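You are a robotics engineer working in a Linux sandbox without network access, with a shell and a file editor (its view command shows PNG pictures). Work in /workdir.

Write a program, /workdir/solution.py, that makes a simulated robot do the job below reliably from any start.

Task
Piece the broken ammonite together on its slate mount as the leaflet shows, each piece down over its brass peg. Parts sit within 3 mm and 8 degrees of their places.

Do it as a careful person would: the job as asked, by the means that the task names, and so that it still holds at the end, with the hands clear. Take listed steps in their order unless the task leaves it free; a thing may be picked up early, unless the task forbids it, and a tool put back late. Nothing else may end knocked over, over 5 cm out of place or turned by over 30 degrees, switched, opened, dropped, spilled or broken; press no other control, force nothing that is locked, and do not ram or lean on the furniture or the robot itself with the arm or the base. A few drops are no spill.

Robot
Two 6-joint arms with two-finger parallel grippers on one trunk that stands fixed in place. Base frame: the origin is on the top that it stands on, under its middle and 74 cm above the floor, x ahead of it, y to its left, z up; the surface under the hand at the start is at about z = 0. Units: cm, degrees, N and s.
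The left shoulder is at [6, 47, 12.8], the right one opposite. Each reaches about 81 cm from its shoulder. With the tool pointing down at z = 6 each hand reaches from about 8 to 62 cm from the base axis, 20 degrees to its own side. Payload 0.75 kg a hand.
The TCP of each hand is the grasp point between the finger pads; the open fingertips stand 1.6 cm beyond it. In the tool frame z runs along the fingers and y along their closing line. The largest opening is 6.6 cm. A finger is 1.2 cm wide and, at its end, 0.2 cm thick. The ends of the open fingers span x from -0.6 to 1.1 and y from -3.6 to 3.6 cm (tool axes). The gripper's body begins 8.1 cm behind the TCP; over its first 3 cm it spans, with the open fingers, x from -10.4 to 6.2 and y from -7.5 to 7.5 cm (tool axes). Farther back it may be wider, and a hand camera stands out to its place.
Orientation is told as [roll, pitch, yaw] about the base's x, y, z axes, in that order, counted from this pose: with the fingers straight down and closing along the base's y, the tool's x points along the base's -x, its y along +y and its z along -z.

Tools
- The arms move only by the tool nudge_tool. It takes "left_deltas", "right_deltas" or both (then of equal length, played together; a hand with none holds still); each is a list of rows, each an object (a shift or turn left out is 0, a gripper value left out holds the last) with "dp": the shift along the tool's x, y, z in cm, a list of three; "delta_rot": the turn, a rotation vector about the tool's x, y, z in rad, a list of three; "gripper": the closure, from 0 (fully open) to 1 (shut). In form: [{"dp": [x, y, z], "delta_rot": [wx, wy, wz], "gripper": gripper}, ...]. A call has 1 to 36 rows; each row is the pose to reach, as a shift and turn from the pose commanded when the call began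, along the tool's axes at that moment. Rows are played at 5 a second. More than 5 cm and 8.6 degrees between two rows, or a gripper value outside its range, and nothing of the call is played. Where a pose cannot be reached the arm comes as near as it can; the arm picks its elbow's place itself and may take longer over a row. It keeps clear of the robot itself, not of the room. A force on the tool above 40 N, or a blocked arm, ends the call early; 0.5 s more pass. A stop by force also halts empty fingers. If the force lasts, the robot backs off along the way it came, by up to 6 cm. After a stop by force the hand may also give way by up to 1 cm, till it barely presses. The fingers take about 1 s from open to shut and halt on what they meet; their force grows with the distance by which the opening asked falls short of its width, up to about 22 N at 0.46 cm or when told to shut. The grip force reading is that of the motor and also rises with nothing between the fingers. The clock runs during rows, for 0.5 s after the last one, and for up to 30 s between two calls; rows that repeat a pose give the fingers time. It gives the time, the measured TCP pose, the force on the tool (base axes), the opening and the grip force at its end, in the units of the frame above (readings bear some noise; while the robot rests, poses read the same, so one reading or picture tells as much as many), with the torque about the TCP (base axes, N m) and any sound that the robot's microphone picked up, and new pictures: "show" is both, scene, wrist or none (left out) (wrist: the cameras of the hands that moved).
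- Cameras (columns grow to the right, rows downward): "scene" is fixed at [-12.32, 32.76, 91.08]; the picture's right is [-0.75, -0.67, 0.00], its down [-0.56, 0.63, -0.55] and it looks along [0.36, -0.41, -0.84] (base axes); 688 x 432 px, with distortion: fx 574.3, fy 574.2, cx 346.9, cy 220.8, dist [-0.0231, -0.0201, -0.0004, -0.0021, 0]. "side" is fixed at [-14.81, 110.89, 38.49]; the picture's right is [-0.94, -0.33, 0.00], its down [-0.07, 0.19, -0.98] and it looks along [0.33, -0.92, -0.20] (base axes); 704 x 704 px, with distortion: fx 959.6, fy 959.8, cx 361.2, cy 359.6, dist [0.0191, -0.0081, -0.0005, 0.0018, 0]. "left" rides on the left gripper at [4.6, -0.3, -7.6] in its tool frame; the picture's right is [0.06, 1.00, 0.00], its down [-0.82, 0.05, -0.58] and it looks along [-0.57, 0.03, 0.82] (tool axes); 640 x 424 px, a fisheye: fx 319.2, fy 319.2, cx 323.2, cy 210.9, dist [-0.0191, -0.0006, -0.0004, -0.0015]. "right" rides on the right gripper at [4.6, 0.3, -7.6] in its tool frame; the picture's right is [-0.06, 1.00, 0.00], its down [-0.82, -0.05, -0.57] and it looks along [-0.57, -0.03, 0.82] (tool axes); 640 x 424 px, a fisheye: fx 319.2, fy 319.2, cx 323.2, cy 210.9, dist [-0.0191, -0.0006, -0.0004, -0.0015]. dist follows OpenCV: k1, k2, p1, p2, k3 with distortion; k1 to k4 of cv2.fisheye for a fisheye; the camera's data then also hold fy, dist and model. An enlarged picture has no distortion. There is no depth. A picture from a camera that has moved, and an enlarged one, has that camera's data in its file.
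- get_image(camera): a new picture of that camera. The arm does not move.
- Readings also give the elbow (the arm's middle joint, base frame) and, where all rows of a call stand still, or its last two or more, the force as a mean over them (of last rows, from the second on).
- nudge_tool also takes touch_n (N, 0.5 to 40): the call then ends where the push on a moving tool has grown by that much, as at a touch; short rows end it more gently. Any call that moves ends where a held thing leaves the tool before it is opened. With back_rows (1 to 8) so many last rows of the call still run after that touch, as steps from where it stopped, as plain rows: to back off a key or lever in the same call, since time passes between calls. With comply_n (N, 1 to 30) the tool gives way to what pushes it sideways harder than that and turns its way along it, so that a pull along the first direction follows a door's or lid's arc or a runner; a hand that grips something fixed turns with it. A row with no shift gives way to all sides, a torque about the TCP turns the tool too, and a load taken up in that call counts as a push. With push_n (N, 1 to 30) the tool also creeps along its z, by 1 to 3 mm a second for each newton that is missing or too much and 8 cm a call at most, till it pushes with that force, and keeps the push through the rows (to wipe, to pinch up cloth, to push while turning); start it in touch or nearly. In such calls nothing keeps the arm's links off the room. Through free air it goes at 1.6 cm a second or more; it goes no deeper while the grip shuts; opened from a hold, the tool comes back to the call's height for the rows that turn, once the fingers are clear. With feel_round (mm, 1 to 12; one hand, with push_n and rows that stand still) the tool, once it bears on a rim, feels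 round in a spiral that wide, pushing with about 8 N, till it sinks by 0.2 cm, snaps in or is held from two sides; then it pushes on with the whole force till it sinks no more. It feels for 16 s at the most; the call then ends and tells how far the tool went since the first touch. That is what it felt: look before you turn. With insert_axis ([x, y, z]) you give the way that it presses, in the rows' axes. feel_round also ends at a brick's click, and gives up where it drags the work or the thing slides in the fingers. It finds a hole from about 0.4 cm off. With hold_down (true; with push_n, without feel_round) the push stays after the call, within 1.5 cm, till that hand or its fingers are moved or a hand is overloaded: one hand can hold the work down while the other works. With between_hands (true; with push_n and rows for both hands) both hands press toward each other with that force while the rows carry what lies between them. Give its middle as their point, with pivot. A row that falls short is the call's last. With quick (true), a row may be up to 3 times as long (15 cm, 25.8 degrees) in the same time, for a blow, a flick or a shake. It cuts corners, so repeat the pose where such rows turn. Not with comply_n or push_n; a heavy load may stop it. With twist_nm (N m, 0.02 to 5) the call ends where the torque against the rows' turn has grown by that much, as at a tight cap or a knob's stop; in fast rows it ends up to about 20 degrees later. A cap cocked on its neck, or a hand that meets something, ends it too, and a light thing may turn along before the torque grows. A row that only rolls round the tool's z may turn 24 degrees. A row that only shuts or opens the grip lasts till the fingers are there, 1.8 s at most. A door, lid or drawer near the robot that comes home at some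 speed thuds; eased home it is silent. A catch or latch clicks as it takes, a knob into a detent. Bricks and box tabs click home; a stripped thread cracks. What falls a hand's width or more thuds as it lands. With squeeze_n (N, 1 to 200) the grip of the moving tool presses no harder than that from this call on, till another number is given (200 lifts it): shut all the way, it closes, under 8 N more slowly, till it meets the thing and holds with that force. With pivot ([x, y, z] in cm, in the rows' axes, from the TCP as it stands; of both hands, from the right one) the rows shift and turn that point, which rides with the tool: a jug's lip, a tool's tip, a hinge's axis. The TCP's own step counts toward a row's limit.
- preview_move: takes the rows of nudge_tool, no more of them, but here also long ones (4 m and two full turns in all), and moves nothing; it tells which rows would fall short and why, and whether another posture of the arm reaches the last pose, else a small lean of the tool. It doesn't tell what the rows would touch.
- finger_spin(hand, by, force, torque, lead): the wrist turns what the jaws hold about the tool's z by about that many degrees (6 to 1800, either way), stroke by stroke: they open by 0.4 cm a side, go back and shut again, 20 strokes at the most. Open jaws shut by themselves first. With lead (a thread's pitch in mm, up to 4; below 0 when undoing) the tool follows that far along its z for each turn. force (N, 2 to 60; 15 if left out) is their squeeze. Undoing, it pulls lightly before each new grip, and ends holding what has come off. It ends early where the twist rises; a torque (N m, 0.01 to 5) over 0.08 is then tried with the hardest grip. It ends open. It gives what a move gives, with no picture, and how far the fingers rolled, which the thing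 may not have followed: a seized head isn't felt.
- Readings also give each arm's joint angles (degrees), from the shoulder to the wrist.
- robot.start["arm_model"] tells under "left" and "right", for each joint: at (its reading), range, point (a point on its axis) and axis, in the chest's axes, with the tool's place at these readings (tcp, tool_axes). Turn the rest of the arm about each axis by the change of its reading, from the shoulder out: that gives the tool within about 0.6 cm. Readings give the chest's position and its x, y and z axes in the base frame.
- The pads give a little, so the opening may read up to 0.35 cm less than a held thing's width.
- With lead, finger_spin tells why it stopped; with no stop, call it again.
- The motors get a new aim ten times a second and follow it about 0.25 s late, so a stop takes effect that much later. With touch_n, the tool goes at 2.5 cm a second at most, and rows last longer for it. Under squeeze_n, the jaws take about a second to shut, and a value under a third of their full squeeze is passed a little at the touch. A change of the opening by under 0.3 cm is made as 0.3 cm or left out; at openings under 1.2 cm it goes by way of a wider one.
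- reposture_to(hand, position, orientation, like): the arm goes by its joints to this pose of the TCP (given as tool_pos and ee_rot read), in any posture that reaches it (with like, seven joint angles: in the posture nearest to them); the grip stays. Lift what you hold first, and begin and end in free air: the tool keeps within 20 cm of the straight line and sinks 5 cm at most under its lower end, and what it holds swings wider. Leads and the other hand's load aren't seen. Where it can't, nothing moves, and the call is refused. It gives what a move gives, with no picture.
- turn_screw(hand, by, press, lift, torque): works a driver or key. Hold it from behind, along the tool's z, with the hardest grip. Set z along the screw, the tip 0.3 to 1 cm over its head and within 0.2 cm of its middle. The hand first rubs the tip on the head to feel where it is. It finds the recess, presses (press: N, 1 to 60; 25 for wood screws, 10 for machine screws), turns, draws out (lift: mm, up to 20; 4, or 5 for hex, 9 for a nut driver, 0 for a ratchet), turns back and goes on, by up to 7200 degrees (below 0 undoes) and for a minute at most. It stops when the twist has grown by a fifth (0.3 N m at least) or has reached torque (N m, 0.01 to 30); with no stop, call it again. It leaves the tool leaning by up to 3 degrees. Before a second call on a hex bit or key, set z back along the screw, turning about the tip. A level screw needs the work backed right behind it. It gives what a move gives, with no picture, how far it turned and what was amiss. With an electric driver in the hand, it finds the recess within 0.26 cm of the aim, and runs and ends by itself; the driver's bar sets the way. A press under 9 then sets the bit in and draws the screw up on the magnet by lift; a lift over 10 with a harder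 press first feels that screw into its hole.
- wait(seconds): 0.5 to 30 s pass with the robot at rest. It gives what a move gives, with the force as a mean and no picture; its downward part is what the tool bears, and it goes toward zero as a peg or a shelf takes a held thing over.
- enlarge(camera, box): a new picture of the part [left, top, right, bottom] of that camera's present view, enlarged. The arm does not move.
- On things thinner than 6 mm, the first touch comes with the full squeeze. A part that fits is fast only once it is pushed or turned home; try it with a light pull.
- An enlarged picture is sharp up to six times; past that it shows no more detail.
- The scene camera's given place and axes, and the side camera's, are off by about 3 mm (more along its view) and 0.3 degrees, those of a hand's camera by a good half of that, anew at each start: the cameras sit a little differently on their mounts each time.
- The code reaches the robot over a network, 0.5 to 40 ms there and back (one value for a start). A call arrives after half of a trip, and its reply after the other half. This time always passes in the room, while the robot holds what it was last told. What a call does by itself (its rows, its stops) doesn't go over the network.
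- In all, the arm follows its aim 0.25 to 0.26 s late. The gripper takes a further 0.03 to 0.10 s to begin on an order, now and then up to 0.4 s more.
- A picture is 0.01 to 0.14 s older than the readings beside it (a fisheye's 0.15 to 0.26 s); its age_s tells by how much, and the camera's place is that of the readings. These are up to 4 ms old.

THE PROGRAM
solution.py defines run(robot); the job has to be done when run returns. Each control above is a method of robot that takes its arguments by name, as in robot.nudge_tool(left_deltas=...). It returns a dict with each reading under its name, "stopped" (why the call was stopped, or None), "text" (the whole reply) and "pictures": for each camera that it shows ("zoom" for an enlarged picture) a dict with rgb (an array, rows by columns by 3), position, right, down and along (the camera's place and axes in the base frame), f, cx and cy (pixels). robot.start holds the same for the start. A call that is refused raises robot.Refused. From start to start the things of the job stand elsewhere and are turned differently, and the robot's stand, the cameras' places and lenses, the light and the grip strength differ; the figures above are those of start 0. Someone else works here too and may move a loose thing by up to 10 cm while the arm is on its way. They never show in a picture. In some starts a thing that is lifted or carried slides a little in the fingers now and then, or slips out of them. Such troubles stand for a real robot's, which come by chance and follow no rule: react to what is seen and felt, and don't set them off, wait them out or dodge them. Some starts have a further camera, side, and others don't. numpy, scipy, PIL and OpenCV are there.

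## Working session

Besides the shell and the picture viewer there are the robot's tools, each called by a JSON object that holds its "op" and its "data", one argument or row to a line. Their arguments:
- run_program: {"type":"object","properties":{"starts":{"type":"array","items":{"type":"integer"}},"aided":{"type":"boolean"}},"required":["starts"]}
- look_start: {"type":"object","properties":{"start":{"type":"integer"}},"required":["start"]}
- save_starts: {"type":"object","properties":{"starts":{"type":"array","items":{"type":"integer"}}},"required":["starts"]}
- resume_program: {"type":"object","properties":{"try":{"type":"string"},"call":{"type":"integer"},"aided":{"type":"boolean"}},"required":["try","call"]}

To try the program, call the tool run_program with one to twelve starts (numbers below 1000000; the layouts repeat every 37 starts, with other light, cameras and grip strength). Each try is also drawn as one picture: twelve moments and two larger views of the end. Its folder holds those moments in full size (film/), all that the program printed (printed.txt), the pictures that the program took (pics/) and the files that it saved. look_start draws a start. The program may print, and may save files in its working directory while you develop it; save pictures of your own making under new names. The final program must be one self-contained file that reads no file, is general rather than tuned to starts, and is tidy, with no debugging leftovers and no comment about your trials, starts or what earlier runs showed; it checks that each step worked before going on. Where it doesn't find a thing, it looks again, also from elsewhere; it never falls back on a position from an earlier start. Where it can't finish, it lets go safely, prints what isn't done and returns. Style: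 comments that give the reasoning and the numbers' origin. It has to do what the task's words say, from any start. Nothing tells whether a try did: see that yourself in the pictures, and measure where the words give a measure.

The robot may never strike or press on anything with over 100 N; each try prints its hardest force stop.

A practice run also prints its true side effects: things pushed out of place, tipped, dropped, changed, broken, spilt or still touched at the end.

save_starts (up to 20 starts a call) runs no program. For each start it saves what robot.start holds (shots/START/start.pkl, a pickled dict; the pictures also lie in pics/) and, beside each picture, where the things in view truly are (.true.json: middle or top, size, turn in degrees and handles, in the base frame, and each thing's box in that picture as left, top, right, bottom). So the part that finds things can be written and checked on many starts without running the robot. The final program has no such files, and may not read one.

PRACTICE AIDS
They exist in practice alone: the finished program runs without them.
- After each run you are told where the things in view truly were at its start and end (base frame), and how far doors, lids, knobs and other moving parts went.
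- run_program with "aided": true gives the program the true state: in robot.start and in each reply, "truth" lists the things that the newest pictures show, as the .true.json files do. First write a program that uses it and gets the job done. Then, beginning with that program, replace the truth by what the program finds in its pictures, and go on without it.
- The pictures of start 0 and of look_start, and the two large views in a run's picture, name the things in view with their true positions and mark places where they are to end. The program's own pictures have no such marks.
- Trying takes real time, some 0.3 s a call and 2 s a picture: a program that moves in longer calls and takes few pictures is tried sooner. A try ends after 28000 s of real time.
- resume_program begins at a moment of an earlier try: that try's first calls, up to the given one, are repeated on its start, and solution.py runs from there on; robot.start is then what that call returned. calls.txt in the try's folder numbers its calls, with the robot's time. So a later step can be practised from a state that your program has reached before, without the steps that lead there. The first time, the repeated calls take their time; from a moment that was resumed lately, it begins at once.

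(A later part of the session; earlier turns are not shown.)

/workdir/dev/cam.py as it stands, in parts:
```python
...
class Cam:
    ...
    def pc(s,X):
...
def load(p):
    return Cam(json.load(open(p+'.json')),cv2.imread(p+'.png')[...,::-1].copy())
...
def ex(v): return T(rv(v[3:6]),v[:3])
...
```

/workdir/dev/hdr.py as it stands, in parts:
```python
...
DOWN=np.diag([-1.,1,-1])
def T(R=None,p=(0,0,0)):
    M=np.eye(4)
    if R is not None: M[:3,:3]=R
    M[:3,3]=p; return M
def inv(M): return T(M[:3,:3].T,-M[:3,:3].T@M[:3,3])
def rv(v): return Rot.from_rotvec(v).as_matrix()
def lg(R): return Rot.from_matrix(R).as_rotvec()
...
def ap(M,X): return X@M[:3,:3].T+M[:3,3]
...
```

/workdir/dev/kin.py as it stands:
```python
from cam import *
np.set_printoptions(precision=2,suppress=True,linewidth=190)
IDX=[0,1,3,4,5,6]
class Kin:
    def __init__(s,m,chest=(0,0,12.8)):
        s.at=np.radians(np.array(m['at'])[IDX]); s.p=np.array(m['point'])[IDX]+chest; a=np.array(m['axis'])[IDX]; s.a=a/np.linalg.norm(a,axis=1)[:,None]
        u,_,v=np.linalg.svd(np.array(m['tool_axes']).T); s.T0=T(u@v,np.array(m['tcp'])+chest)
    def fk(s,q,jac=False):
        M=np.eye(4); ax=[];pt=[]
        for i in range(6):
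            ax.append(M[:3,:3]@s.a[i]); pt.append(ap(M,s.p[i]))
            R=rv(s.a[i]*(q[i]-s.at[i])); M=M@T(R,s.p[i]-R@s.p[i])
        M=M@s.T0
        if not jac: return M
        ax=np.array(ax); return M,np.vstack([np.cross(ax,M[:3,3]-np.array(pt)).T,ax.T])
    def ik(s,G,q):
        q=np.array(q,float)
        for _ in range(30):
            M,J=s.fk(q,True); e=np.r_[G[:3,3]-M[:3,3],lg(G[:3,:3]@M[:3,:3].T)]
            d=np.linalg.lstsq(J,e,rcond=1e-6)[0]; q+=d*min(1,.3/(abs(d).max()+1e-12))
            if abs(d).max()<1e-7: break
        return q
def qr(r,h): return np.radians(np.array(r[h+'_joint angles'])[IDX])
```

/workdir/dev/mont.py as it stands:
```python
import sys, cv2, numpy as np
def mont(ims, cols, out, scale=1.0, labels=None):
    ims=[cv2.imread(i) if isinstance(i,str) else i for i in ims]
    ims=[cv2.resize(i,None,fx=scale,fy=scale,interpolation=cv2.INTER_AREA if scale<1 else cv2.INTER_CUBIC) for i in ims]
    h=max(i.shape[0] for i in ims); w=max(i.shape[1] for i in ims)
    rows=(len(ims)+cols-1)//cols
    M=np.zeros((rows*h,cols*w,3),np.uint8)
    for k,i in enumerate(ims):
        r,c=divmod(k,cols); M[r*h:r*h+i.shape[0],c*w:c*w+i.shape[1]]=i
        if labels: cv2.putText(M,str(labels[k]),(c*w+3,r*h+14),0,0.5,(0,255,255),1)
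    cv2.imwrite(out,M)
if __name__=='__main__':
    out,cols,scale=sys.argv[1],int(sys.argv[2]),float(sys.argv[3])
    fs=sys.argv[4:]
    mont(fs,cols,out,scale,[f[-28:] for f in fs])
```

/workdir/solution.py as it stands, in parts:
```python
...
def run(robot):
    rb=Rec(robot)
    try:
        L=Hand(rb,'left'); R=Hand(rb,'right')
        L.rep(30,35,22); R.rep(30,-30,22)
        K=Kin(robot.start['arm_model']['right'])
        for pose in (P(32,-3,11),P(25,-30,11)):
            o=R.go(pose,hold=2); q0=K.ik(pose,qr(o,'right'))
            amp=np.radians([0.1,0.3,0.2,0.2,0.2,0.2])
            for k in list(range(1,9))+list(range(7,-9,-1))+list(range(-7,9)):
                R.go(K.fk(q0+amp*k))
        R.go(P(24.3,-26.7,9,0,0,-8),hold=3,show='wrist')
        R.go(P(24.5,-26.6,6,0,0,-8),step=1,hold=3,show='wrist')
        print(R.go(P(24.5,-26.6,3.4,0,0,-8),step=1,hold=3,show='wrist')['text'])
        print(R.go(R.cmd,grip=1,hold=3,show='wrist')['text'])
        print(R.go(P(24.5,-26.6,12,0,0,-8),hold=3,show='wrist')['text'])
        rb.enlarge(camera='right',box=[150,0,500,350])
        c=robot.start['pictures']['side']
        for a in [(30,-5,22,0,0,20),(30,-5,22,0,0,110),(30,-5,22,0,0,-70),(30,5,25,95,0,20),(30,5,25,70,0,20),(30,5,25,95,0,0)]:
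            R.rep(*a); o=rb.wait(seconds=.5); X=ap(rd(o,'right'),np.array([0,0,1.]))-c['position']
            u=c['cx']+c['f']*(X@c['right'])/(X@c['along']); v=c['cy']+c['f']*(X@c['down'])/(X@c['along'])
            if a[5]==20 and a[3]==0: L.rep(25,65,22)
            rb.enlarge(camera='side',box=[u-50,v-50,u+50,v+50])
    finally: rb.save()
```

View /workdir/dev/v/a.png

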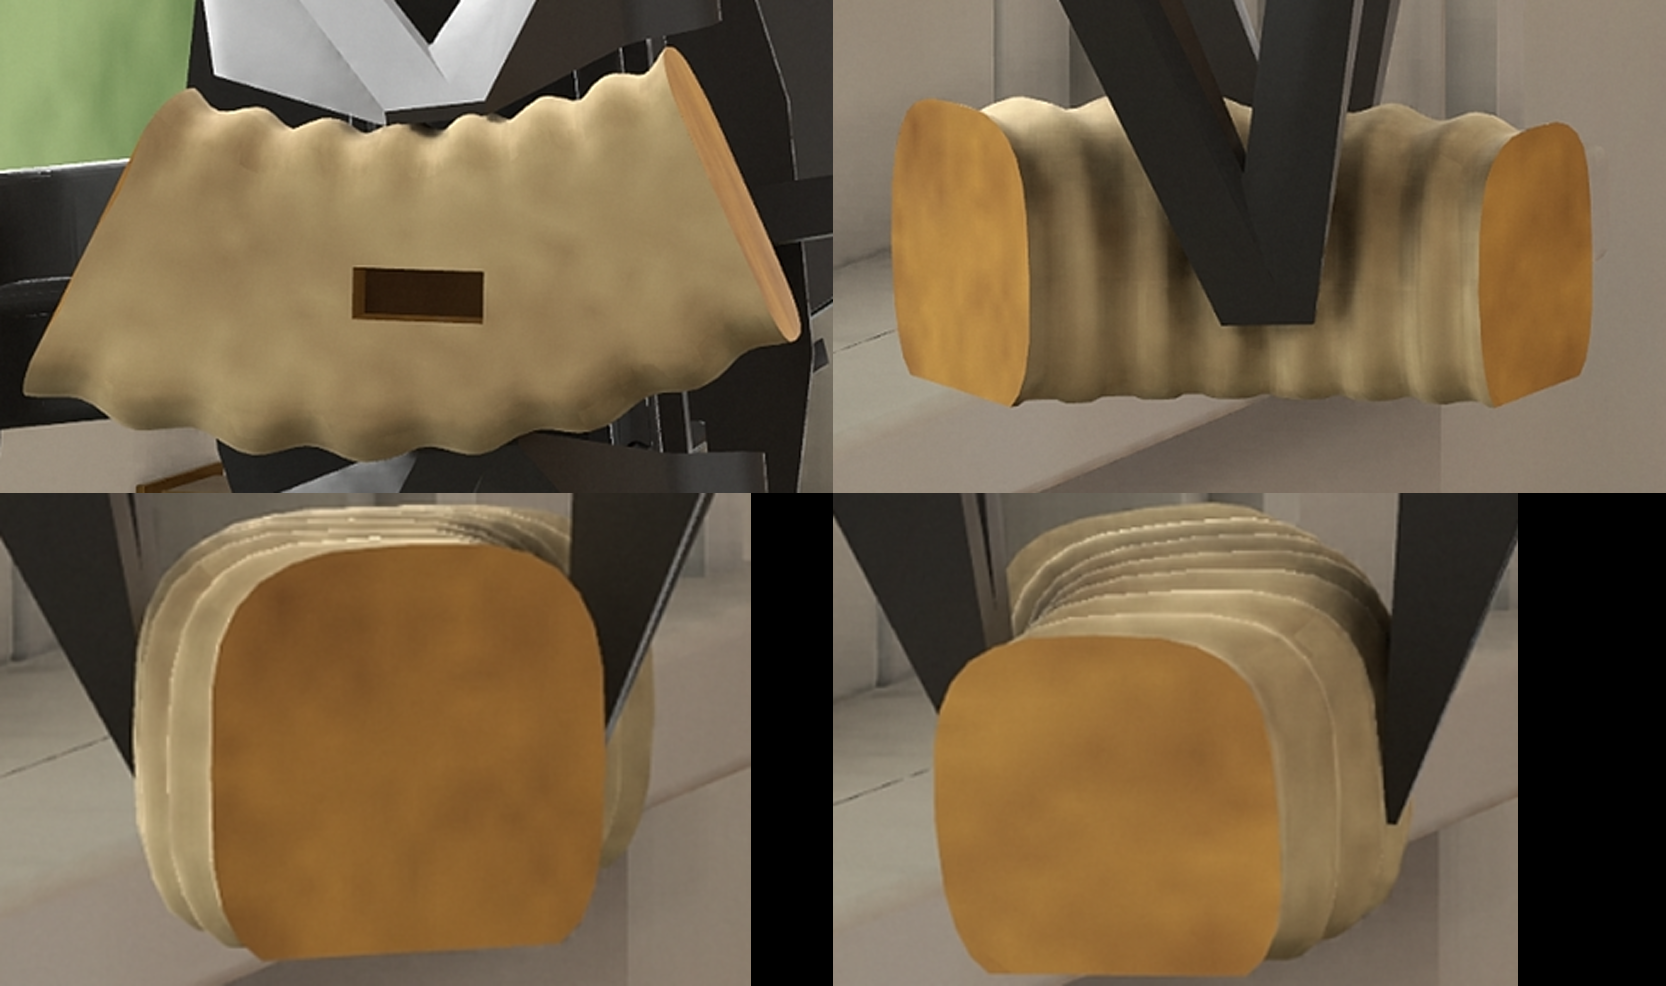

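```bash
cd /workdir/dev; cat > fitp.py <<'E'
from kin import *
from mont import mont
from scipy.optimize import least_squares, minimize
from scipy.spatial import cKDTree
from scipy.ndimage import gaussian_filter1d as gf
np.set_printoptions(precision=4,suppress=True,linewidth=170)
B=np.log(2.1)/2/np.pi
def rings(k,s,nt=57,nf=31):
    ws,n,zc,H,A,A2,gap,ph,fr,Az=s
    t0=np.radians(52*k); rm=4.056*np.exp(B*(t0+np.radians(26)))
    u=np.linspace(0,1,nt); g0=gap/(rm*.948); g1=gap/(rm*1.055)
    t=np.radians(-26)+g0+u*(np.radians(52)-g0-g1); r=rm*np.exp(B*t); w=(.18*r+.3)
    a=2*np.pi*((7+fr)*(u-.5)+.5)+ph
    rib=(A*(1-np.cos(a))/2+A2*(1-np.cos(2*a))/2)[:,None]
    f0=np.arcsin(min(1,(zc/(H-zc)))**(n/2)); e0=np.arctan2(np.sin(f0)**(2/n),np.cos(f0)**(2/n))
    f=np.linspace(-e0,np.pi+e0,nf); q=(abs(np.cos(f))**n+abs(np.sin(f))**n)**(-1/n)
    rad=r[:,None]+ws*w[:,None]*(1-rib)*q*np.cos(f)
    zz=(H-zc)*q*np.sin(f)
    z=w[:,None]*(zc+zz)*(1-rib*Az)
    return np.stack([rad*np.sin(t)[:,None],rm-rad*np.cos(t)[:,None],z],-1)
def sil(c,CP,V,step=4):
    uv=c.pc(ap(CP,V)); lo=uv.min((0,1))-2; sc=900/(uv.max((0,1))+2-lo).max()
    p=((uv-lo)*sc*16).round().astype(np.int32); m=np.zeros((902,902),np.uint8)
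    for i in range(len(p)-1): cv2.fillConvexPoly(m,cv2.convexHull(p[i:i+2].reshape(-1,2)),1,8,4)
    C=max(cv2.findContours(m,cv2.RETR_EXTERNAL,cv2.CHAIN_APPROX_NONE)[0],key=len)[:,0].astype(float)
    d=gf(C,4,0,order=1,mode='wrap'); C=gf(C,2,0,mode='wrap'); st=max(1,int(step*sc)); C=C[::st]/sc+lo; d=d[::st]
    n=np.c_[-d[:,1],d[:,0]]; n/=np.linalg.norm(n,axis=1)[:,None]
    idx=cKDTree(uv.reshape(-1,2)).query(C)[1]
    return C,n,idx,C-uv.reshape(-1,2)[idx]
def edges(c,C,n,w):
    s=np.arange(-w-3,w+3.01,.5); uv=(C[:,None]+s[None,:,None]*n[:,None]).astype(np.float32)
    pr=cv2.remap(c.rgb.astype(np.float32),uv[...,0],uv[...,1],cv2.INTER_LINEAR)
    y=pr[...,0]-pr[...,2]; g=-gf(y,1.5,1,order=1); j=6+np.argmax(g[:,6:-6]*np.exp(-.5*(s[6:-6]/w)**2),1); i=np.arange(len(C))
    a,b,d=g[i,j-1],g[i,j],g[i,j+1]; ok=(b>2)&(b>=a)&(b>=d)&(pr[i,j+6].max(1)>c.dark)
    return ok,s[j]+.25*(a-d)/np.minimum(a-2*b+d,-1e-6)
def draw(c,CP,V):
    im=c.rgb[...,::-1].copy(); C,n,_,_=sil(c,CP,V,3); lo=np.maximum(C.min(0)-15,0).astype(int); hi=(C.max(0)+15).astype(int)
    f=500/(hi-lo).max(); im=cv2.resize(im[lo[1]:hi[1],lo[0]:hi[0]],None,fx=f,fy=f,interpolation=cv2.INTER_CUBIC)
    for a in C: cv2.circle(im,tuple(map(int,((a-lo+.5)*f).round())),1,(255,0,255),-1)
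    return im
if __name__=='__main__':
    s=np.array([1,3.2,.8,1.86,.09,0.005,.06,0,0,.6]); k=5
    d='../runs/005_start0/pics/'; log=pickle.load(open('../runs/005_start0/log.pkl','rb'))
    K=Kin(log[0][2]['arm_model']['right']); off=np.radians([-.75,-.8,1,2.08,-.93,4.6])
    W=[K.fk(qr(r,'right')+off) for n,kw,r,t in log if n=='wait']
    TP=T(np.diag([1.,-1,-1])@rv([0,0,.1]),[0.1,0,2.7])
    HE=T(np.array([[-0.06,1,0],[-.82,-.05,-.57],[-.57,-.03,.82]]).T,[4.6,.3,-7.6]); u,_,v=np.linalg.svd(HE[:3,:3]); HE[:3,:3]=u@v
    cams=[]
    for i,f in enumerate(['109_zoom','112_zoom','116_zoom','120_zoom','123_zoom','127_zoom','101_right','104_zoom','100_right','099_right','097_right']):
        c=load(d+f); c.dark=60 if i in(0,1,2,6,7) else 0
        c.CP=inv(c.T)@W[i]@TP if i<6 else inv(HE)@T(p=[0,0,[0,0,0,2.6,4.6][i-6]])@TP
        V=rings(k,s)
        for w in (25,25,15,15,8,8,5,5,3,3):
            C,n,idx,dd=sil(c,c.CP,V); ok,o=edges(c,C,n,w); X=V.reshape(-1,3)[idx]
            r=least_squares(lambda v:np.r_[(((c.pc(ap(c.CP@ex(v),X))+dd-C)*n).sum(1)-o)[ok],v*w*[1,1,1,5,5,5]],np.zeros(6),loss='soft_l1',f_scale=w/6); c.CP=c.CP@ex(r.x)
        cams.append(c); print(f,ok.mean().round(2),np.median(abs(r.fun)))
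    for it in range(12):
        V=rings(k,s); ms=[]
        for c in cams:
            C,n,idx,dd=sil(c,c.CP,V,3); ms.append((C,n,idx,dd)+edges(c,C,n,4))
        def res(x,split=False):
            V=rings(k,x[:10]).reshape(-1,3)
            o=[(((c.pc(ap(c.CP@ex(x[12+6*i:18+6*i]),V[idx]))+dd-C)*n).sum(1)-o+x[10+(c.model=='fisheye')])[ok] for i,(c,(C,n,idx,dd,ok,o)) in enumerate(zip(cams,ms))]
            return o if split else np.concatenate(o+[[(x[6]-.06)*1000]])
        r=least_squares(res,np.r_[s,np.zeros(2+6*len(cams))],loss='cauchy',f_scale=.5,x_scale='jac',max_nfev=8); s=r.x[:10]
        for i,c in enumerate(cams): c.CP=c.CP@ex(r.x[12+6*i:18+6*i])
        print(r.x[:12],[round(float(np.median(abs(a))),2) for a in res(r.x,True)])
    for i,c in enumerate(cams): print(c.CP[:3,3],(inv(c.T)@W[i]@TP)[:3,3] if i<6 else (HE@c.CP)[:3,3])
    c=cams[3]; print(c.pc(ap(c.CP,np.array([[0,0,0.],[.65,.25,0],[-.65,.25,0],[.65,-.25,0]]))), np.array([[418,296],[485,272],[353,268],[484,323]])/1.7+[40,170])
    mont([draw(c,c.CP,rings(k,s)) for c in cams],4,'v/a.png')
E
time python3 fitp.py
```

```text
109_zoom 0.28 0.333692065616928
112_zoom 0.27 0.30488214104092437
116_zoom 0.3 0.450101566399271
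120_zoom 0.06 0.24110659376813634
123_zoom 0.13 0.3344023042576076
127_zoom 0.08 0.2660708850598544
101_right 0.12 0.335260655686028
104_zoom 0.08 0.2536419514830422
100_right 0.18 0.42052191653673043
099_right 0.17 0.15586778495645776
097_right 0.23 0.27104424266481975
[ 0.9984  3.1774  0.8036  1.8686  0.0912  0.0042  0.06    0.0234  0.0107  0.6201  0.1865 -0.045 ] [0.52, 0.42, 0.7, 0.5, 0.46, 0.84, 0.65, 0.84, 0.46, 0.74, 0.43]
[ 0.9991  3.1249  0.8161  1.8862  0.0847  0.0048  0.06   -0.0457  0.009   0.7222  0.0501 -0.2015] [0.49, 0.6, 0.83, 0.44, 0.82, 0.91, 0.42, 0.69, 0.42, 0.6, 0.62]
[ 1.0012  3.1309  0.8311  1.9078  0.0839  0.0073  0.06   -0.0438  0.0287  0.6786 -0.3287 -0.1908] [0.55, 0.48, 1.01, 0.46, 0.83, 0.66, 0.47, 0.46, 0.64, 0.57, 0.69]
[ 0.996   3.0845  0.8358  1.9149  0.0814  0.009   0.0599 -0.0792  0.0208  0.547   0.1001 -0.056 ] [0.59, 0.5, 0.62, 0.7, 0.59, 0.62, 0.62, 1.02, 0.54, 0.48, 0.52]
[ 0.9955  3.0589  0.8385  1.9195  0.0788  0.0107  0.06   -0.0812  0.0126  0.5519  0.1103 -0.0104] [0.52, 0.49, 0.42, 0.74, 0.5, 0.62, 0.49, 0.3, 0.37, 0.45, 0.46]
[ 1.0008  3.033   0.8453  1.9309  0.08    0.0117  0.06   -0.0467  0.0401  0.5328 -0.1579 -1.0093] [0.45, 0.54, 0.51, 0.52, 0.66, 0.7, 0.77, 0.48, 1.01, 1.29, 1.05]
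[ 1.0004  3.0425  0.8479  1.9316  0.0813  0.0117  0.06   -0.0468  0.0412  0.5471  0.0728 -0.6212] [0.44, 0.39, 0.35, 0.66, 0.54, 0.55, 0.41, 0.36, 0.51, 0.77, 1.22]
[ 0.9995  3.0365  0.8477  1.9329  0.0808  0.0128  0.06   -0.0302  0.0352  0.5511  0.0694 -0.3173] [0.47, 0.33, 0.29, 0.47, 0.48, 0.69, 0.48, 0.42, 0.41, 0.52, 0.79]
[ 0.9995  3.0033  0.8507  1.9369  0.0782  0.0137  0.06   -0.0289  0.037   0.5742  0.1519 -0.3861] [0.45, 0.38, 0.31, 0.49, 0.56, 0.68, 0.4, 0.48, 0.42, 0.44, 0.47]
[ 0.9968  2.8992  0.8448  1.9396  0.072   0.0147  0.06   -0.0154  0.0303  0.6159  0.4575 -0.0688] [0.58, 0.37, 0.36, 0.6, 0.61, 0.97, 0.41, 0.51, 0.34, 0.47, 0.41]
[ 0.998   2.8732  0.8432  1.9436  0.0742  0.0142  0.06    0.0061  0.0379  0.6181  0.2237 -0.1186] [0.44, 0.41, 0.43, 0.46, 0.49, 1.01, 0.45, 0.39, 0.3, 0.48, 0.38]
[ 0.9998  2.7878  0.8396  1.9514  0.069   0.0149  0.06    0.0492  0.054   0.6897  0.2654 -0.1116] [0.47, 0.51, 0.28, 0.67, 0.52, 0.69, 0.45, 0.81, 0.42, 0.47, 0.39]
[ -3.6505  -4.8787 125.4223] [ -3.2111  -5.1173 125.7013]
[ -3.1614  -4.6018 126.4629] [ -3.3138  -5.1218 125.7787]
[ -4.1844  -4.9042 124.2495] [ -3.2674  -5.0414 125.5057]
[ -7.2995  -8.8311 112.269 ] [ -7.3768  -9.0254 113.1102]
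[ -7.4917  -5.0527 112.0968] [ -7.5564  -5.5958 113.8389]
[ -8.9128  -6.3872 114.1077] [ -8.9361  -6.8571 113.9578]
[ 0.7599 -2.0552 10.4819] [0.2674 0.8242 2.1788]
[ 0.2913 -2.0646 11.5861] [-0.3263  0.3214  3.0919]
[ 0.0092 -1.6969 11.3448] [-0.4736  0.0293  2.6844]
[ 0.0399 -2.8443 12.3691] [-0.1186  0.084   4.1803]
[-0.5371 -4.0903 15.0477] [-0.5893 -0.5162  7.0921]
[[301.5104 326.3994]
 [339.5521 344.2861]
 [261.3946 338.5831]
 [341.6024 314.2229]] [[285.8824 344.1176]
 [325.2941 330.    ]
 [247.6471 327.6471]
 [324.7059 360.    ]]
real	0m4.331s
user	0m7.003s
sys	0m0.174s
```

View /workdir/dev/v/a.png

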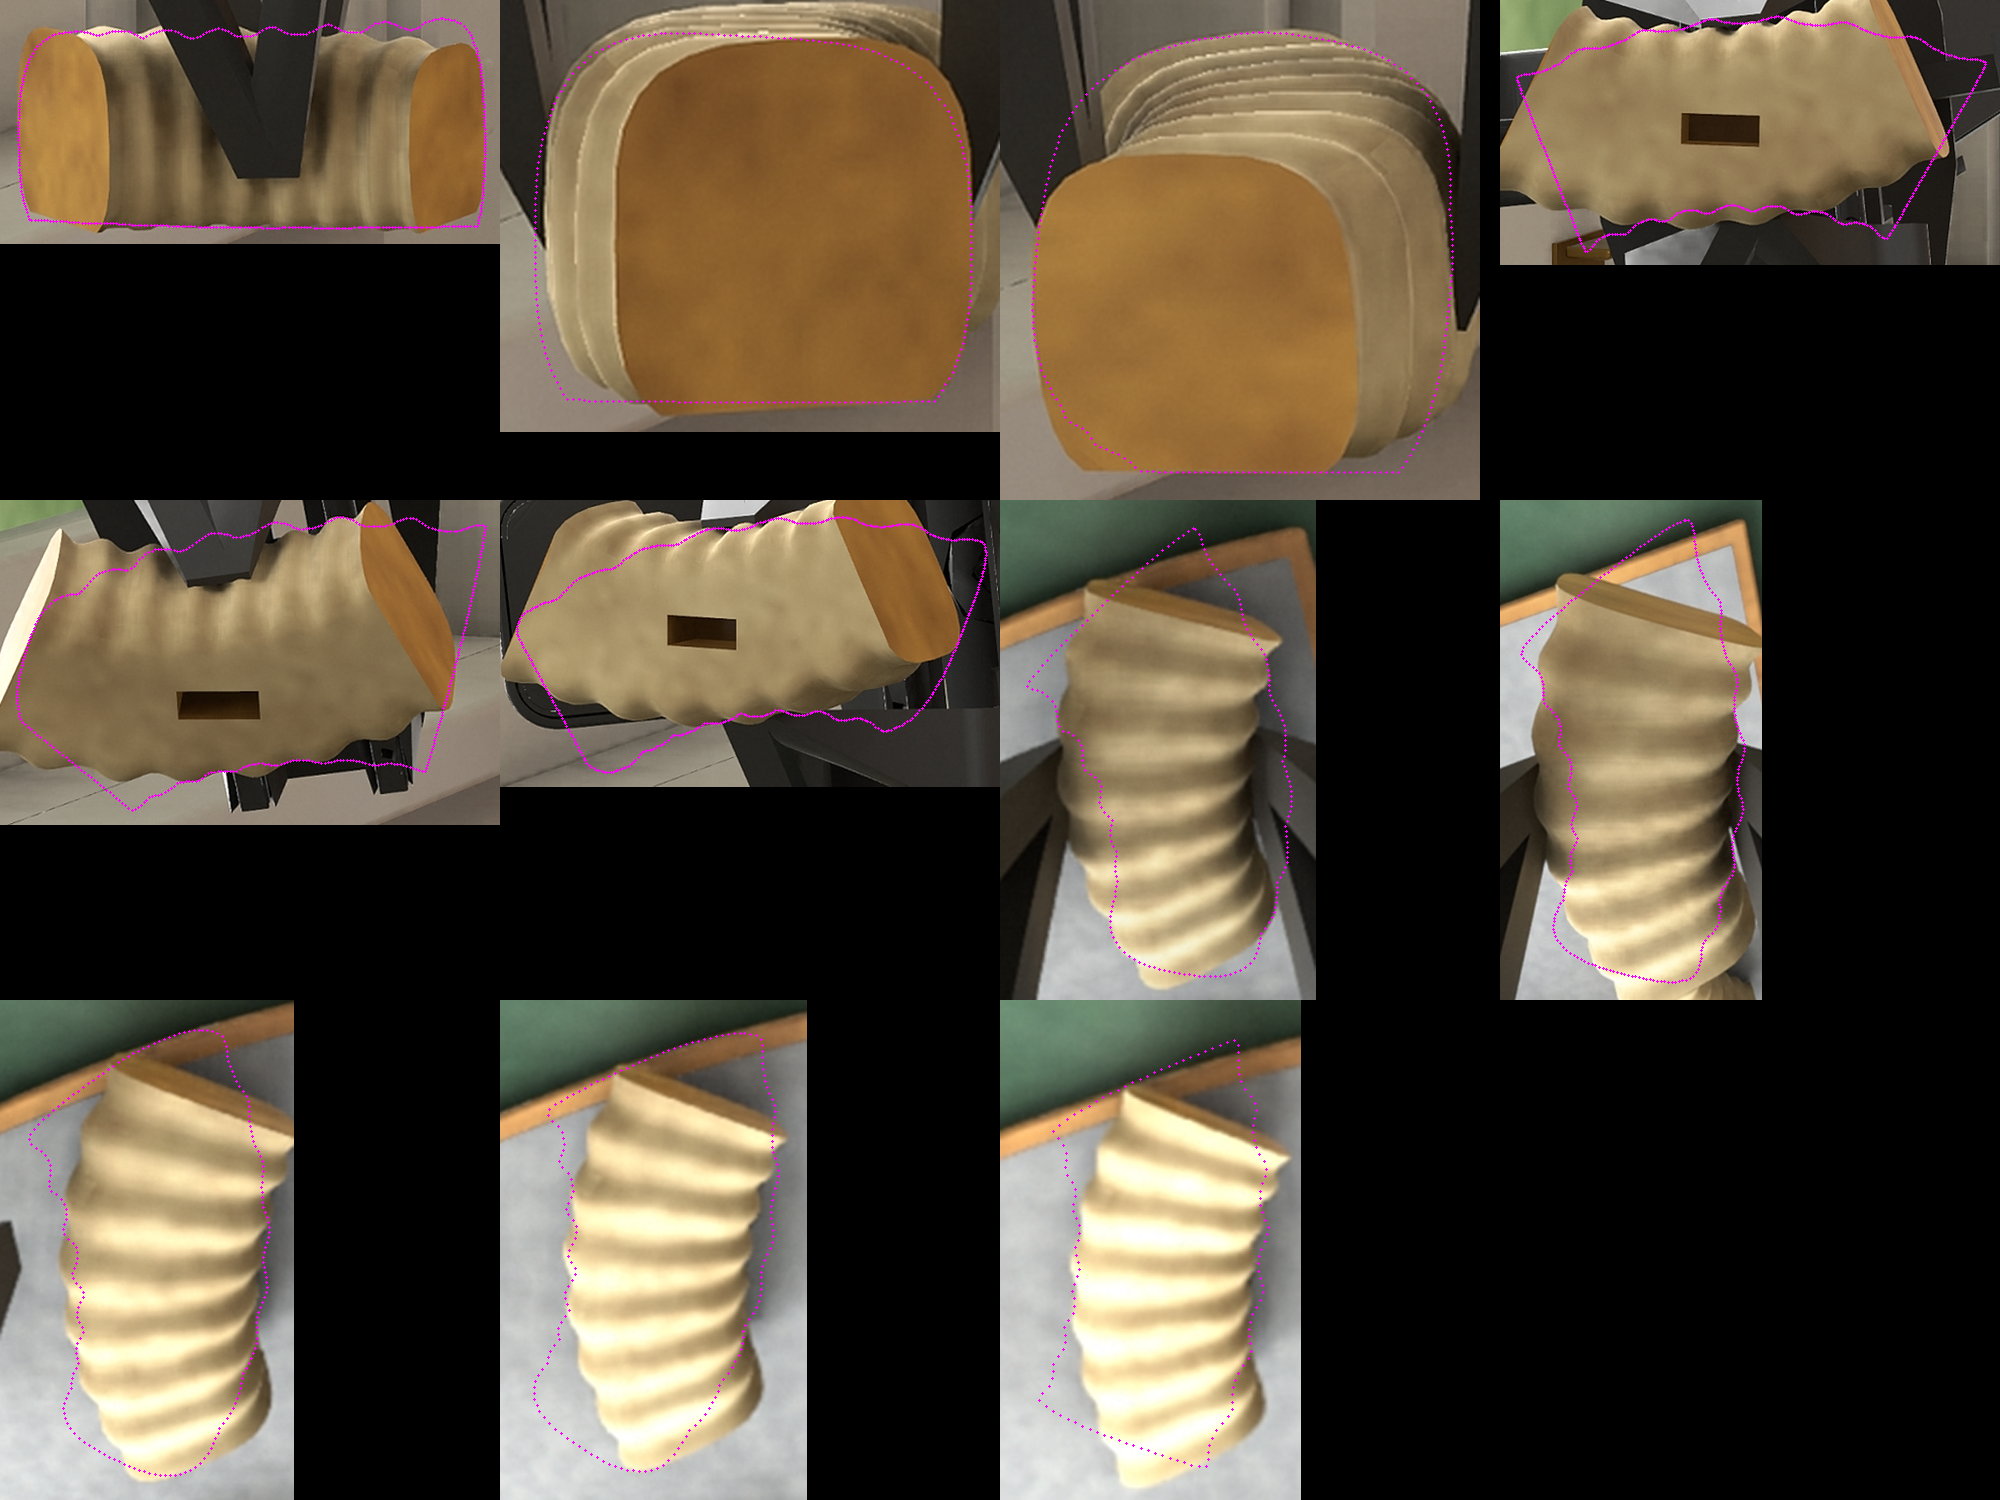

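```bash
cd /workdir/dev; sed -i 's/TP=T(np.diag(\[1.,-1,-1\])@rv(\[0,0,.1\]),\[0.1,0,2.7\])/TP=T(np.diag([-1.,1,-1])@rv([0,0,.05]),[0.0,0,2.5])/; s/n=np.c_\[-d\[:,1\],d\[:,0\]\]; n\/=np.linalg.norm(n,axis=1)\[:,None\]/n=np.c_[-d[:,1],d[:,0]]; n\/=np.linalg.norm(n,axis=1)[:,None]; assert ((C-C.mean(0))*n).sum()>0/' fitp.py; python3 fitp.py | tail -40 | cut -c1-200
```

```text
112_zoom 0.56 0.23855572233277017
116_zoom 0.52 0.2703447860132478
120_zoom 0.4 0.34392076206395883
123_zoom 0.34 0.3929841392687763
127_zoom 0.52 0.4535659920545427
101_right 0.35 0.285948436746927
104_zoom 0.35 0.36636255507262694
100_right 0.47 0.2797866821962833
099_right 0.46 0.4905030485551506
097_right 0.57 0.27393736216116393
[ 1.0091  3.2588  0.8216  1.8702  0.0978  0.0053  0.0658  0.0358 -0.0457  0.3549 -0.1923  0.0841] [0.49, 0.41, 0.63, 0.48, 0.95, 0.63, 0.63, 0.73, 0.54, 0.71, 0.43]
[ 1.0195  3.254   0.8378  1.8778  0.1043  0.003   0.0751  0.0615 -0.0789  0.3004 -0.278   0.0803] [0.53, 0.31, 0.45, 0.74, 0.71, 0.67, 0.33, 0.85, 0.54, 0.64, 0.46]
[ 1.0351  3.283   0.8613  1.9025  0.1071  0.0014  0.0676  0.0849 -0.097   0.2777 -1.1559 -0.2245] [0.7, 0.85, 1.01, 0.73, 0.59, 0.79, 0.73, 0.77, 0.66, 0.43, 0.48]
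[ 1.0342  3.2513  0.8633  1.8998  0.1086  0.0026  0.0728  0.093  -0.1061  0.3051 -0.202   0.0019] [0.48, 0.63, 9.06, 0.84, 0.62, 0.73, 0.24, 0.63, 0.29, 0.35, 0.44]
[ 1.0359  3.2201  0.862   1.8969  0.1066  0.0018  0.081   0.067  -0.1293  0.3314 -0.3118  0.0787] [0.4, 0.47, 7.57, 0.54, 0.64, 0.57, 0.35, 0.71, 0.33, 0.44, 0.43]
[ 1.0465  3.1597  0.8654  1.8995  0.1041  0.0007  0.0839  0.0629 -0.1487  0.3443 -0.7585 -0.4666] [0.68, 0.61, 8.61, 0.79, 0.74, 0.55, 0.43, 0.6, 0.41, 0.66, 0.5]
[ 1.0465  3.1597  0.8654  1.8995  0.1041  0.0007  0.0839  0.0629 -0.1487  0.3443  0.      0.    ] [0.93, 0.9, 1.59, 0.93, 0.9, 0.74, 0.49, 0.67, 0.47, 0.52, 0.48]
[ 1.0465  3.1597  0.8654  1.8995  0.1041  0.0007  0.0839  0.0629 -0.1487  0.3443  0.      0.    ] [0.93, 0.9, 1.59, 0.93, 0.9, 0.74, 0.49, 0.67, 0.47, 0.52, 0.48]
[ 1.0465  3.1597  0.8654  1.8995  0.1041  0.0007  0.0839  0.0629 -0.1487  0.3443  0.      0.    ] [0.93, 0.9, 1.59, 0.93, 0.9, 0.74, 0.49, 0.67, 0.47, 0.52, 0.48]
[ 1.0465  3.1597  0.8654  1.8995  0.1041  0.0007  0.0839  0.0629 -0.1487  0.3443  0.      0.    ] [0.93, 0.9, 1.59, 0.93, 0.9, 0.74, 0.49, 0.67, 0.47, 0.52, 0.48]
[ 1.0465  3.1597  0.8654  1.8995  0.1041  0.0007  0.0839  0.0629 -0.1487  0.3443  0.      0.    ] [0.93, 0.9, 1.59, 0.93, 0.9, 0.74, 0.49, 0.67, 0.47, 0.52, 0.48]
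[ 1.0465  3.1597  0.8654  1.8995  0.1041  0.0007  0.0839  0.0629 -0.1487  0.3443  0.      0.    ] [0.93, 0.9, 1.59, 0.93, 0.9, 0.74, 0.49, 0.67, 0.47, 0.52, 0.48]
[ -3.3006  -4.9562 125.8449] [ -3.3168  -5.3127 125.6757]
[ -3.7565  -5.0187 128.3016] [ -3.3277  -5.3008 125.6454]
[ -2.8733  -7.5283 124.4816] [ -3.2665  -5.2559 125.5688]
[ -7.7413  -8.7294 113.9967] [ -7.4704  -9.0366 113.313 ]
[ -8.0621  -5.4918 115.6183] [ -7.6555  -5.6879 114.0169]
[ -9.161   -6.3485 113.6387] [ -8.9526  -6.8787 114.1798]
[-0.1929 -2.107  10.9056] [ 0.1247 -0.138   2.5582]
[-0.2354 -2.0598 10.8212] [ 0.1366 -0.1801  2.462 ]
[-0.7358 -2.0355 11.0849] [-0.004  -0.6893  2.6657]
[-0.7621 -3.35   13.209 ] [-0.1353 -0.7185  5.1601]
[-0.2266 -4.5612 15.562 ] [-0.5147 -0.1994  7.7825]
[[282.0007 340.4738]
 [244.3803 324.4245]
 [320.4171 326.8331]
 [243.6421 354.0939]] [[285.8824 344.1176]
 [325.2941 330.    ]
 [247.6471 327.6471]
 [324.7059 360.    ]]
```

View /workdir/dev/v/a.png

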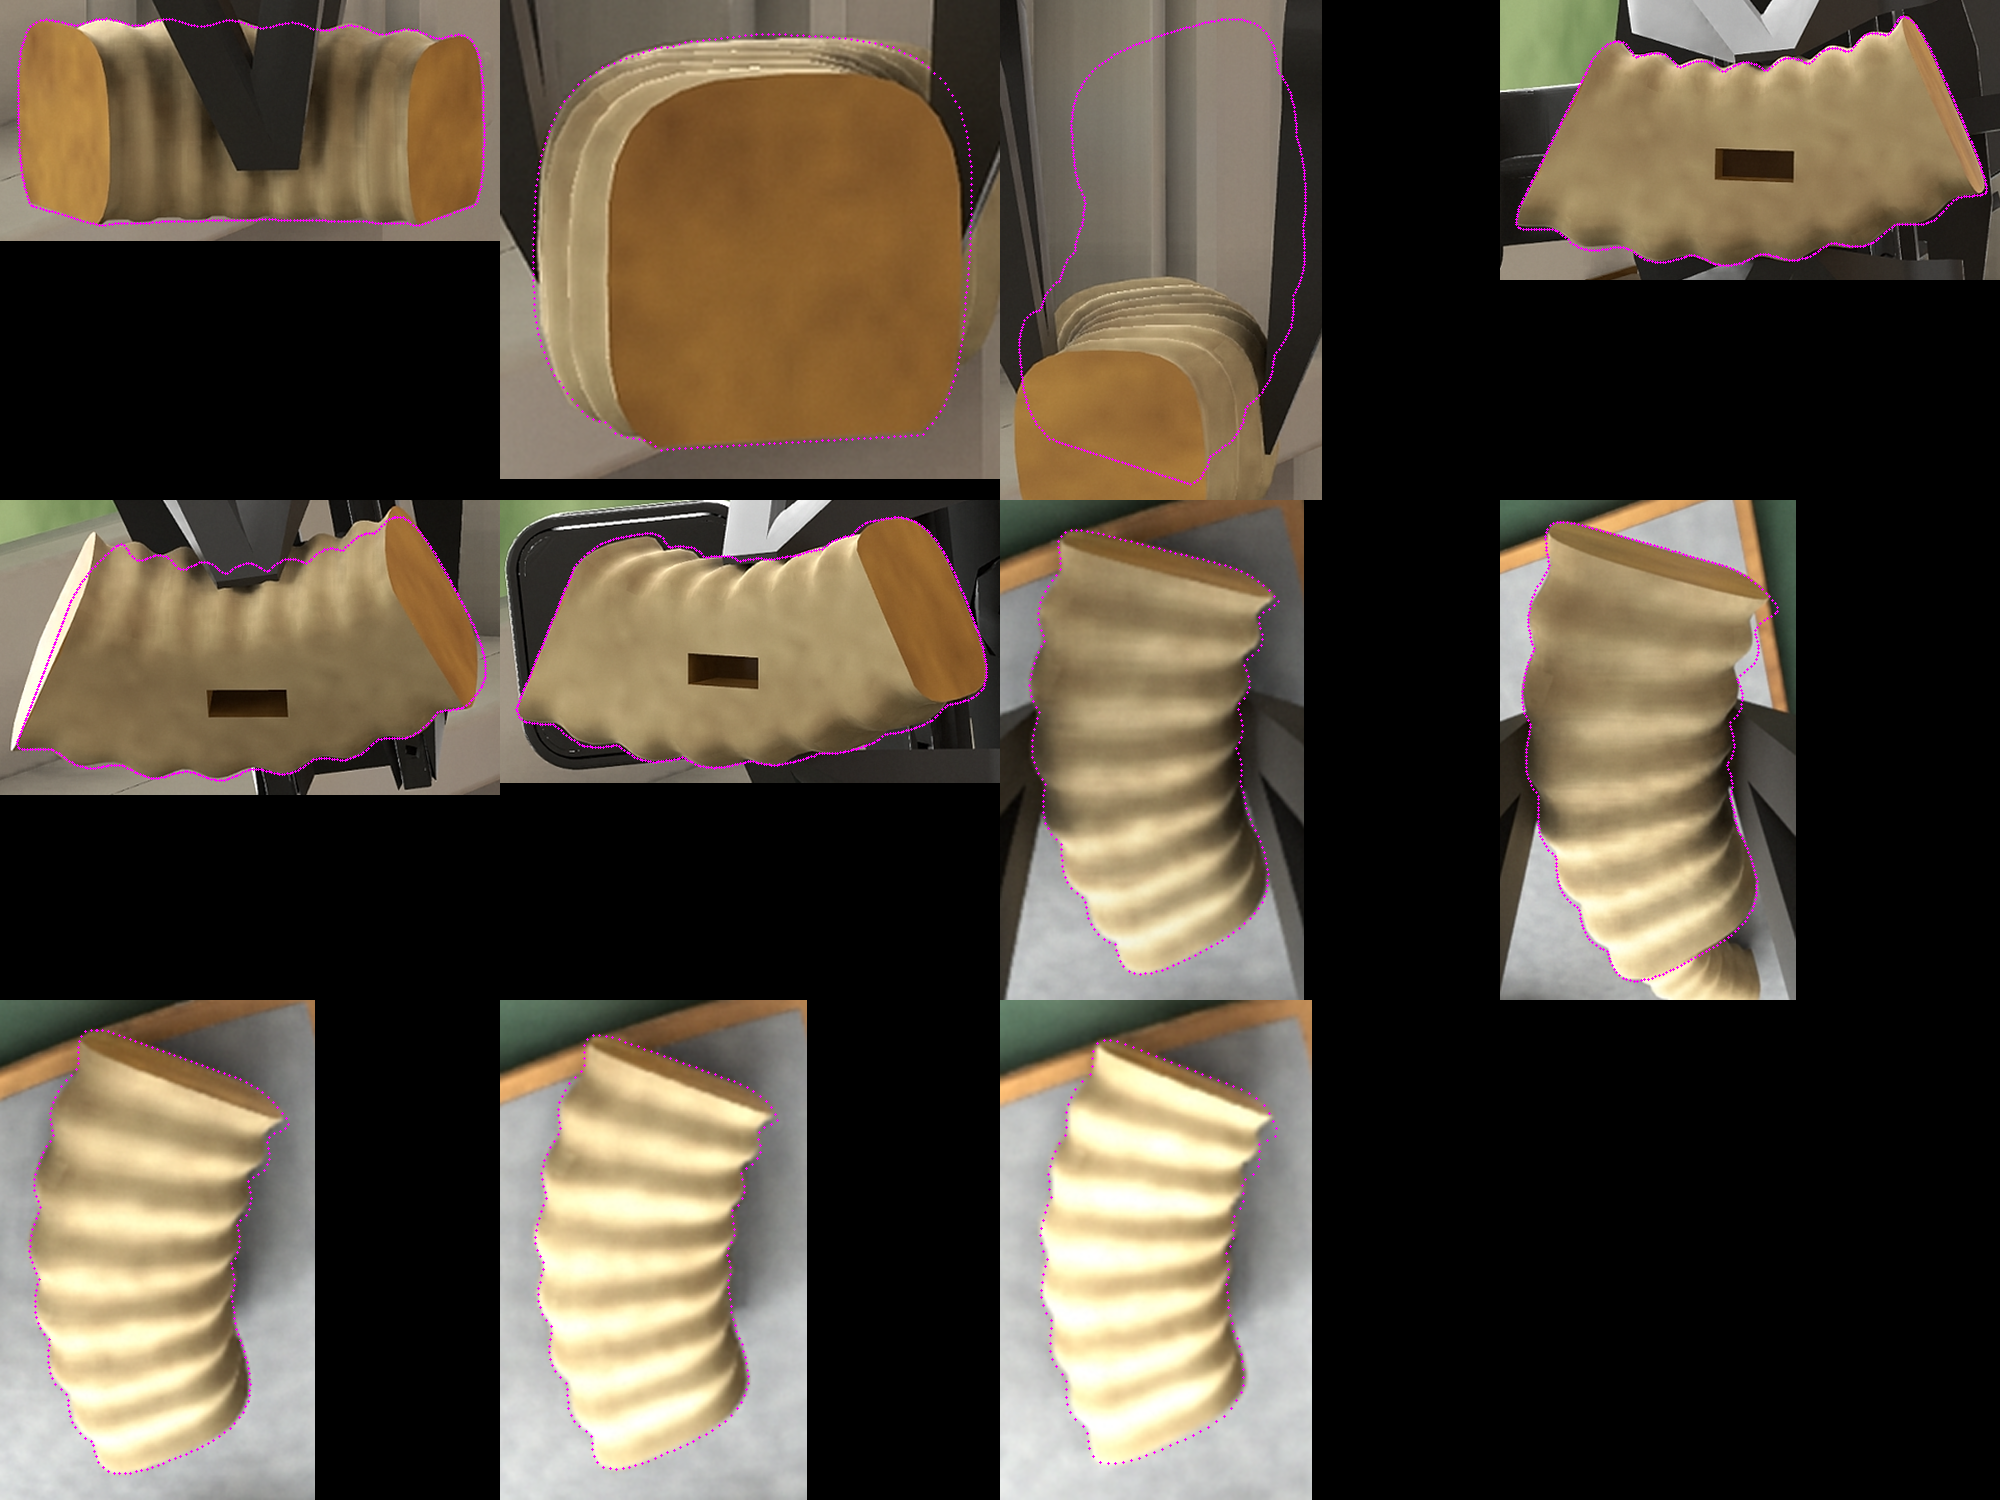

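```bash
cd /workdir/dev; cat > fitp2.py <<'E'
from fitp import *
def feats(c,CP,V,step=3):
    C,n,idx,dd=sil(c,CP,V,step); uv=c.pc(ap(CP,V)); eye=inv(CP)[:3,3]; nt,nf=V.shape[:2]; kind=np.zeros(len(C))
    tree=cKDTree(C)
    for i,j in ((0,1),(nt-1,nt-2)):
        nn=np.cross(V[i,-1]-V[i,0],[0,0,1]); nn*=np.sign(nn@(V[i].mean(0)-V[j].mean(0)))
        if nn@(eye-V[i,0])>0:
            p=uv[i,1:-1]; d=uv[i,2:]-uv[i,:-2]; m=np.c_[-d[:,1],d[:,0]]; m/=np.linalg.norm(m,axis=1)[:,None]; keep=tree.query(p)[0]>5
            C=np.r_[C,p[keep]]; n=np.r_[n,m[keep]]; idx=np.r_[idx,(i*nf+np.arange(1,nf-1))[keep]]; dd=np.r_[dd,0*p[keep]]; kind=np.r_[kind,np.ones(keep.sum())]
    return C,n,idx,dd,kind
def edges(c,C,n,w,kind):
    s=np.arange(-w-3,w+3.01,.5); uv=(C[:,None]+s[None,:,None]*n[:,None]).astype(np.float32)
    pr=cv2.remap(c.rgb.astype(np.float32),uv[...,0],uv[...,1],cv2.INTER_CUBIC)
    G=gf(pr,1.5,1,order=1); y=G[...,2]-G[...,0]; g=np.sqrt((G**2).mean(2)+2*y*y); j=6+np.argmax(np.minimum(g[:,6:-6],5+g[:,6:-6]/2)*np.exp(-1*(s[6:-6]/w)**2)*(g[:,6:-6]>=g[:,5:-7])*(g[:,6:-6]>=g[:,7:-5]),1); i=np.arange(len(C))
    a,b,d=g[i,j-1],g[i,j],g[i,j+1]; ok=(b>2)&(b>=a)&(b>=d)&(pr[i,j+6].max(1)>c.dark)&(pr[i,j-6].max(1)>c.dark)
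    return ok,s[j]+.25*(a-d)/np.minimum(a-2*b+d,-1e-6)
def gn(f,x,sc,pr,n=3):
    for _ in range(n):
        r=f(x); J=np.array([(f(x+1e-4*e)-r)/1e-4 for e in np.eye(len(x))]).T; w=1/(1+(r/sc)**2)/sc**2
        x=x-np.linalg.solve(J.T@(J*w[:,None])+np.diag(1/pr**2),J.T@(w*r))
    return x
s=np.array([1,3.2,.8,1.86,.09,0.005,.06,0,0,.6]); k=5
d='../runs/005_start0/pics/'; log=pickle.load(open('../runs/005_start0/log.pkl','rb'))
K=Kin(log[0][2]['arm_model']['right']); off=np.radians([-.75,-.8,1,2.08,-.93,4.6])
W=[K.fk(qr(r,'right')+off) for n,kw,r,t in log if n=='wait']
TP=T(np.diag([-1.,1,-1])@rv([0,0,.05]),[0.0,0,2.5])
HE=T(np.array([[-0.06,1,0],[-.82,-.05,-.57],[-.57,-.03,.82]]).T,[4.6,.3,-7.6]); u,_,v=np.linalg.svd(HE[:3,:3]); HE[:3,:3]=u@v
cams=[]
for i,f in enumerate(['109_zoom','112_zoom','116_zoom','120_zoom','123_zoom','127_zoom','101_right','104_zoom','100_right','099_right','097_right']):
    c=load(d+f); c.dark=60 if i in(0,1,2,6,7) else 0
    c.CP=T(p=[-.15,.35,0])@inv(c.T)@W[i]@TP if i<6 else inv(HE)@T(p=[0,-.5*(i>7),[0,0,0,2.6,5.1][i-6]])@TP
    V=rings(k,s)
    for w in (15,15,8,8,5,5,3,3):
        C,n,idx,dd,kind=feats(c,c.CP,V); ok,o=edges(c,C,n,w,kind); X=V.reshape(-1,3)[idx]
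        c.CP=c.CP@ex(gn(lambda v:(((c.pc(ap(c.CP@ex(v),X))+dd-C)*n).sum(1)-o)[ok],np.zeros(6),w/4,np.array([.2,.2,.2,.03,.03,.03])))
    cams.append(c)
bias=np.zeros(2)
for it in range(12):
    V=rings(k,s); ms=[]
    for c in cams:
        C,n,idx,dd,kind=feats(c,c.CP,V,3); ms.append((C,n,idx,dd,kind)+edges(c,C,n,4,kind))
    def res(x,split=False):
        V=rings(k,x[:10]).reshape(-1,3)
        o=[(((c.pc(ap(c.CP@ex(x[12+6*i:18+6*i]),V[idx]))+dd-C)*n).sum(1)-o+(1-kind)*x[10+(c.model=='fisheye')])[ok] for i,(c,(C,n,idx,dd,kind,ok,o)) in enumerate(zip(cams,ms))]
        return o if split else np.concatenate(o)
    pr=np.full(12+6*len(cams),.3); pr[6]=1e-5
    x=gn(res,np.r_[s,bias,np.zeros(6*len(cams))],.5,pr,2); s=x[:10]; bias=x[10:12]
    for i,c in enumerate(cams): c.CP=c.CP@ex(x[12+6*i:18+6*i])
    if it%3==2: print(x[:12],[round(float(np.median(abs(a))),2) for a in res(x,True)])
for i,c in enumerate(cams): print(c.CP[:3,3]-(inv(c.T)@W[i]@TP)[:3,3] if i<6 else (HE@c.CP)[:3,3], np.degrees(lg((inv(W[i])@c.T@c.CP if i<6 else HE@c.CP)[:3,:3]@DOWN)))
c=cams[3]
for p in np.array([[485,272],[353,268],[484,323],[352,319]])/1.7+[39.8,169.8]: print(least_squares(lambda v:c.pc(ap(c.CP,np.r_[v,0]))-p,[0,0]).x)
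mont([draw(c,c.CP,rings(k,s)) for c in cams[:8]],4,'v/a.png')
E
python3 fitp2.py
```

```text
[ 1.0178  3.2752  0.842   1.8767  0.1006  0.004   0.06    0.0521 -0.1334  0.3873  0.5719  0.6532] [0.36, 0.69, 0.47, 0.83, 0.7, 0.83, 0.55, 0.64, 0.61, 0.78, 0.6]
[ 1.0314  3.2542  0.8608  1.8848  0.1016  0.0048  0.06    0.0428 -0.1964  0.375   0.5829  0.6834] [0.33, 0.5, 0.35, 0.75, 0.66, 0.54, 0.29, 0.49, 0.39, 0.48, 0.26]
[ 1.0396  3.2619  0.8736  1.8941  0.0994  0.0044  0.06    0.0278 -0.2103  0.3798  0.276   0.2414] [0.34, 0.37, 0.27, 0.86, 0.62, 0.55, 0.31, 0.44, 0.33, 0.47, 0.24]
[ 1.0441  3.2637  0.8784  1.8992  0.0959  0.0048  0.06    0.0048 -0.2167  0.3931  0.1499  0.1119] [0.35, 0.34, 0.27, 0.8, 0.53, 0.49, 0.27, 0.44, 0.35, 0.39, 0.2]
[-0.0229  0.2871  1.4925] [ 0.9225 -1.2958 -7.8321]
[-0.2184  0.4302 -0.1449] [ 2.0313 -1.782  -8.4385]
[0.0211 0.381  1.2497] [ 1.4269 -1.0339 -7.9031]
[-0.2933  0.2141  1.1693] [-3.7023 -3.6078 -7.8053]
[-0.2039  0.3839  1.3192] [ 1.9069 -1.3503 -7.6902]
[-0.2833  0.4502  0.8004] [ 0.9789 -3.0282 -7.5365]
[ 0.0673 -0.155   2.6665] [ 3.0043 -0.1482 -7.4044]
[ 0.0376 -0.0648  2.657 ] [ 0.3919  1.2774 -7.3765]
[-0.0785 -0.7003  2.7982] [ 3.0809  0.1618 -0.7419]
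[-0.1856 -0.7459  5.2854] [ 3.0137  3.2062 -0.4958]
[-0.6537 -0.2773  8.0478] [ 3.851  -0.2387 -0.0008]
[-0.7231  0.1482]
[0.6082 0.1449]
[-0.7297 -0.359 ]
[ 0.6019 -0.3629]
```

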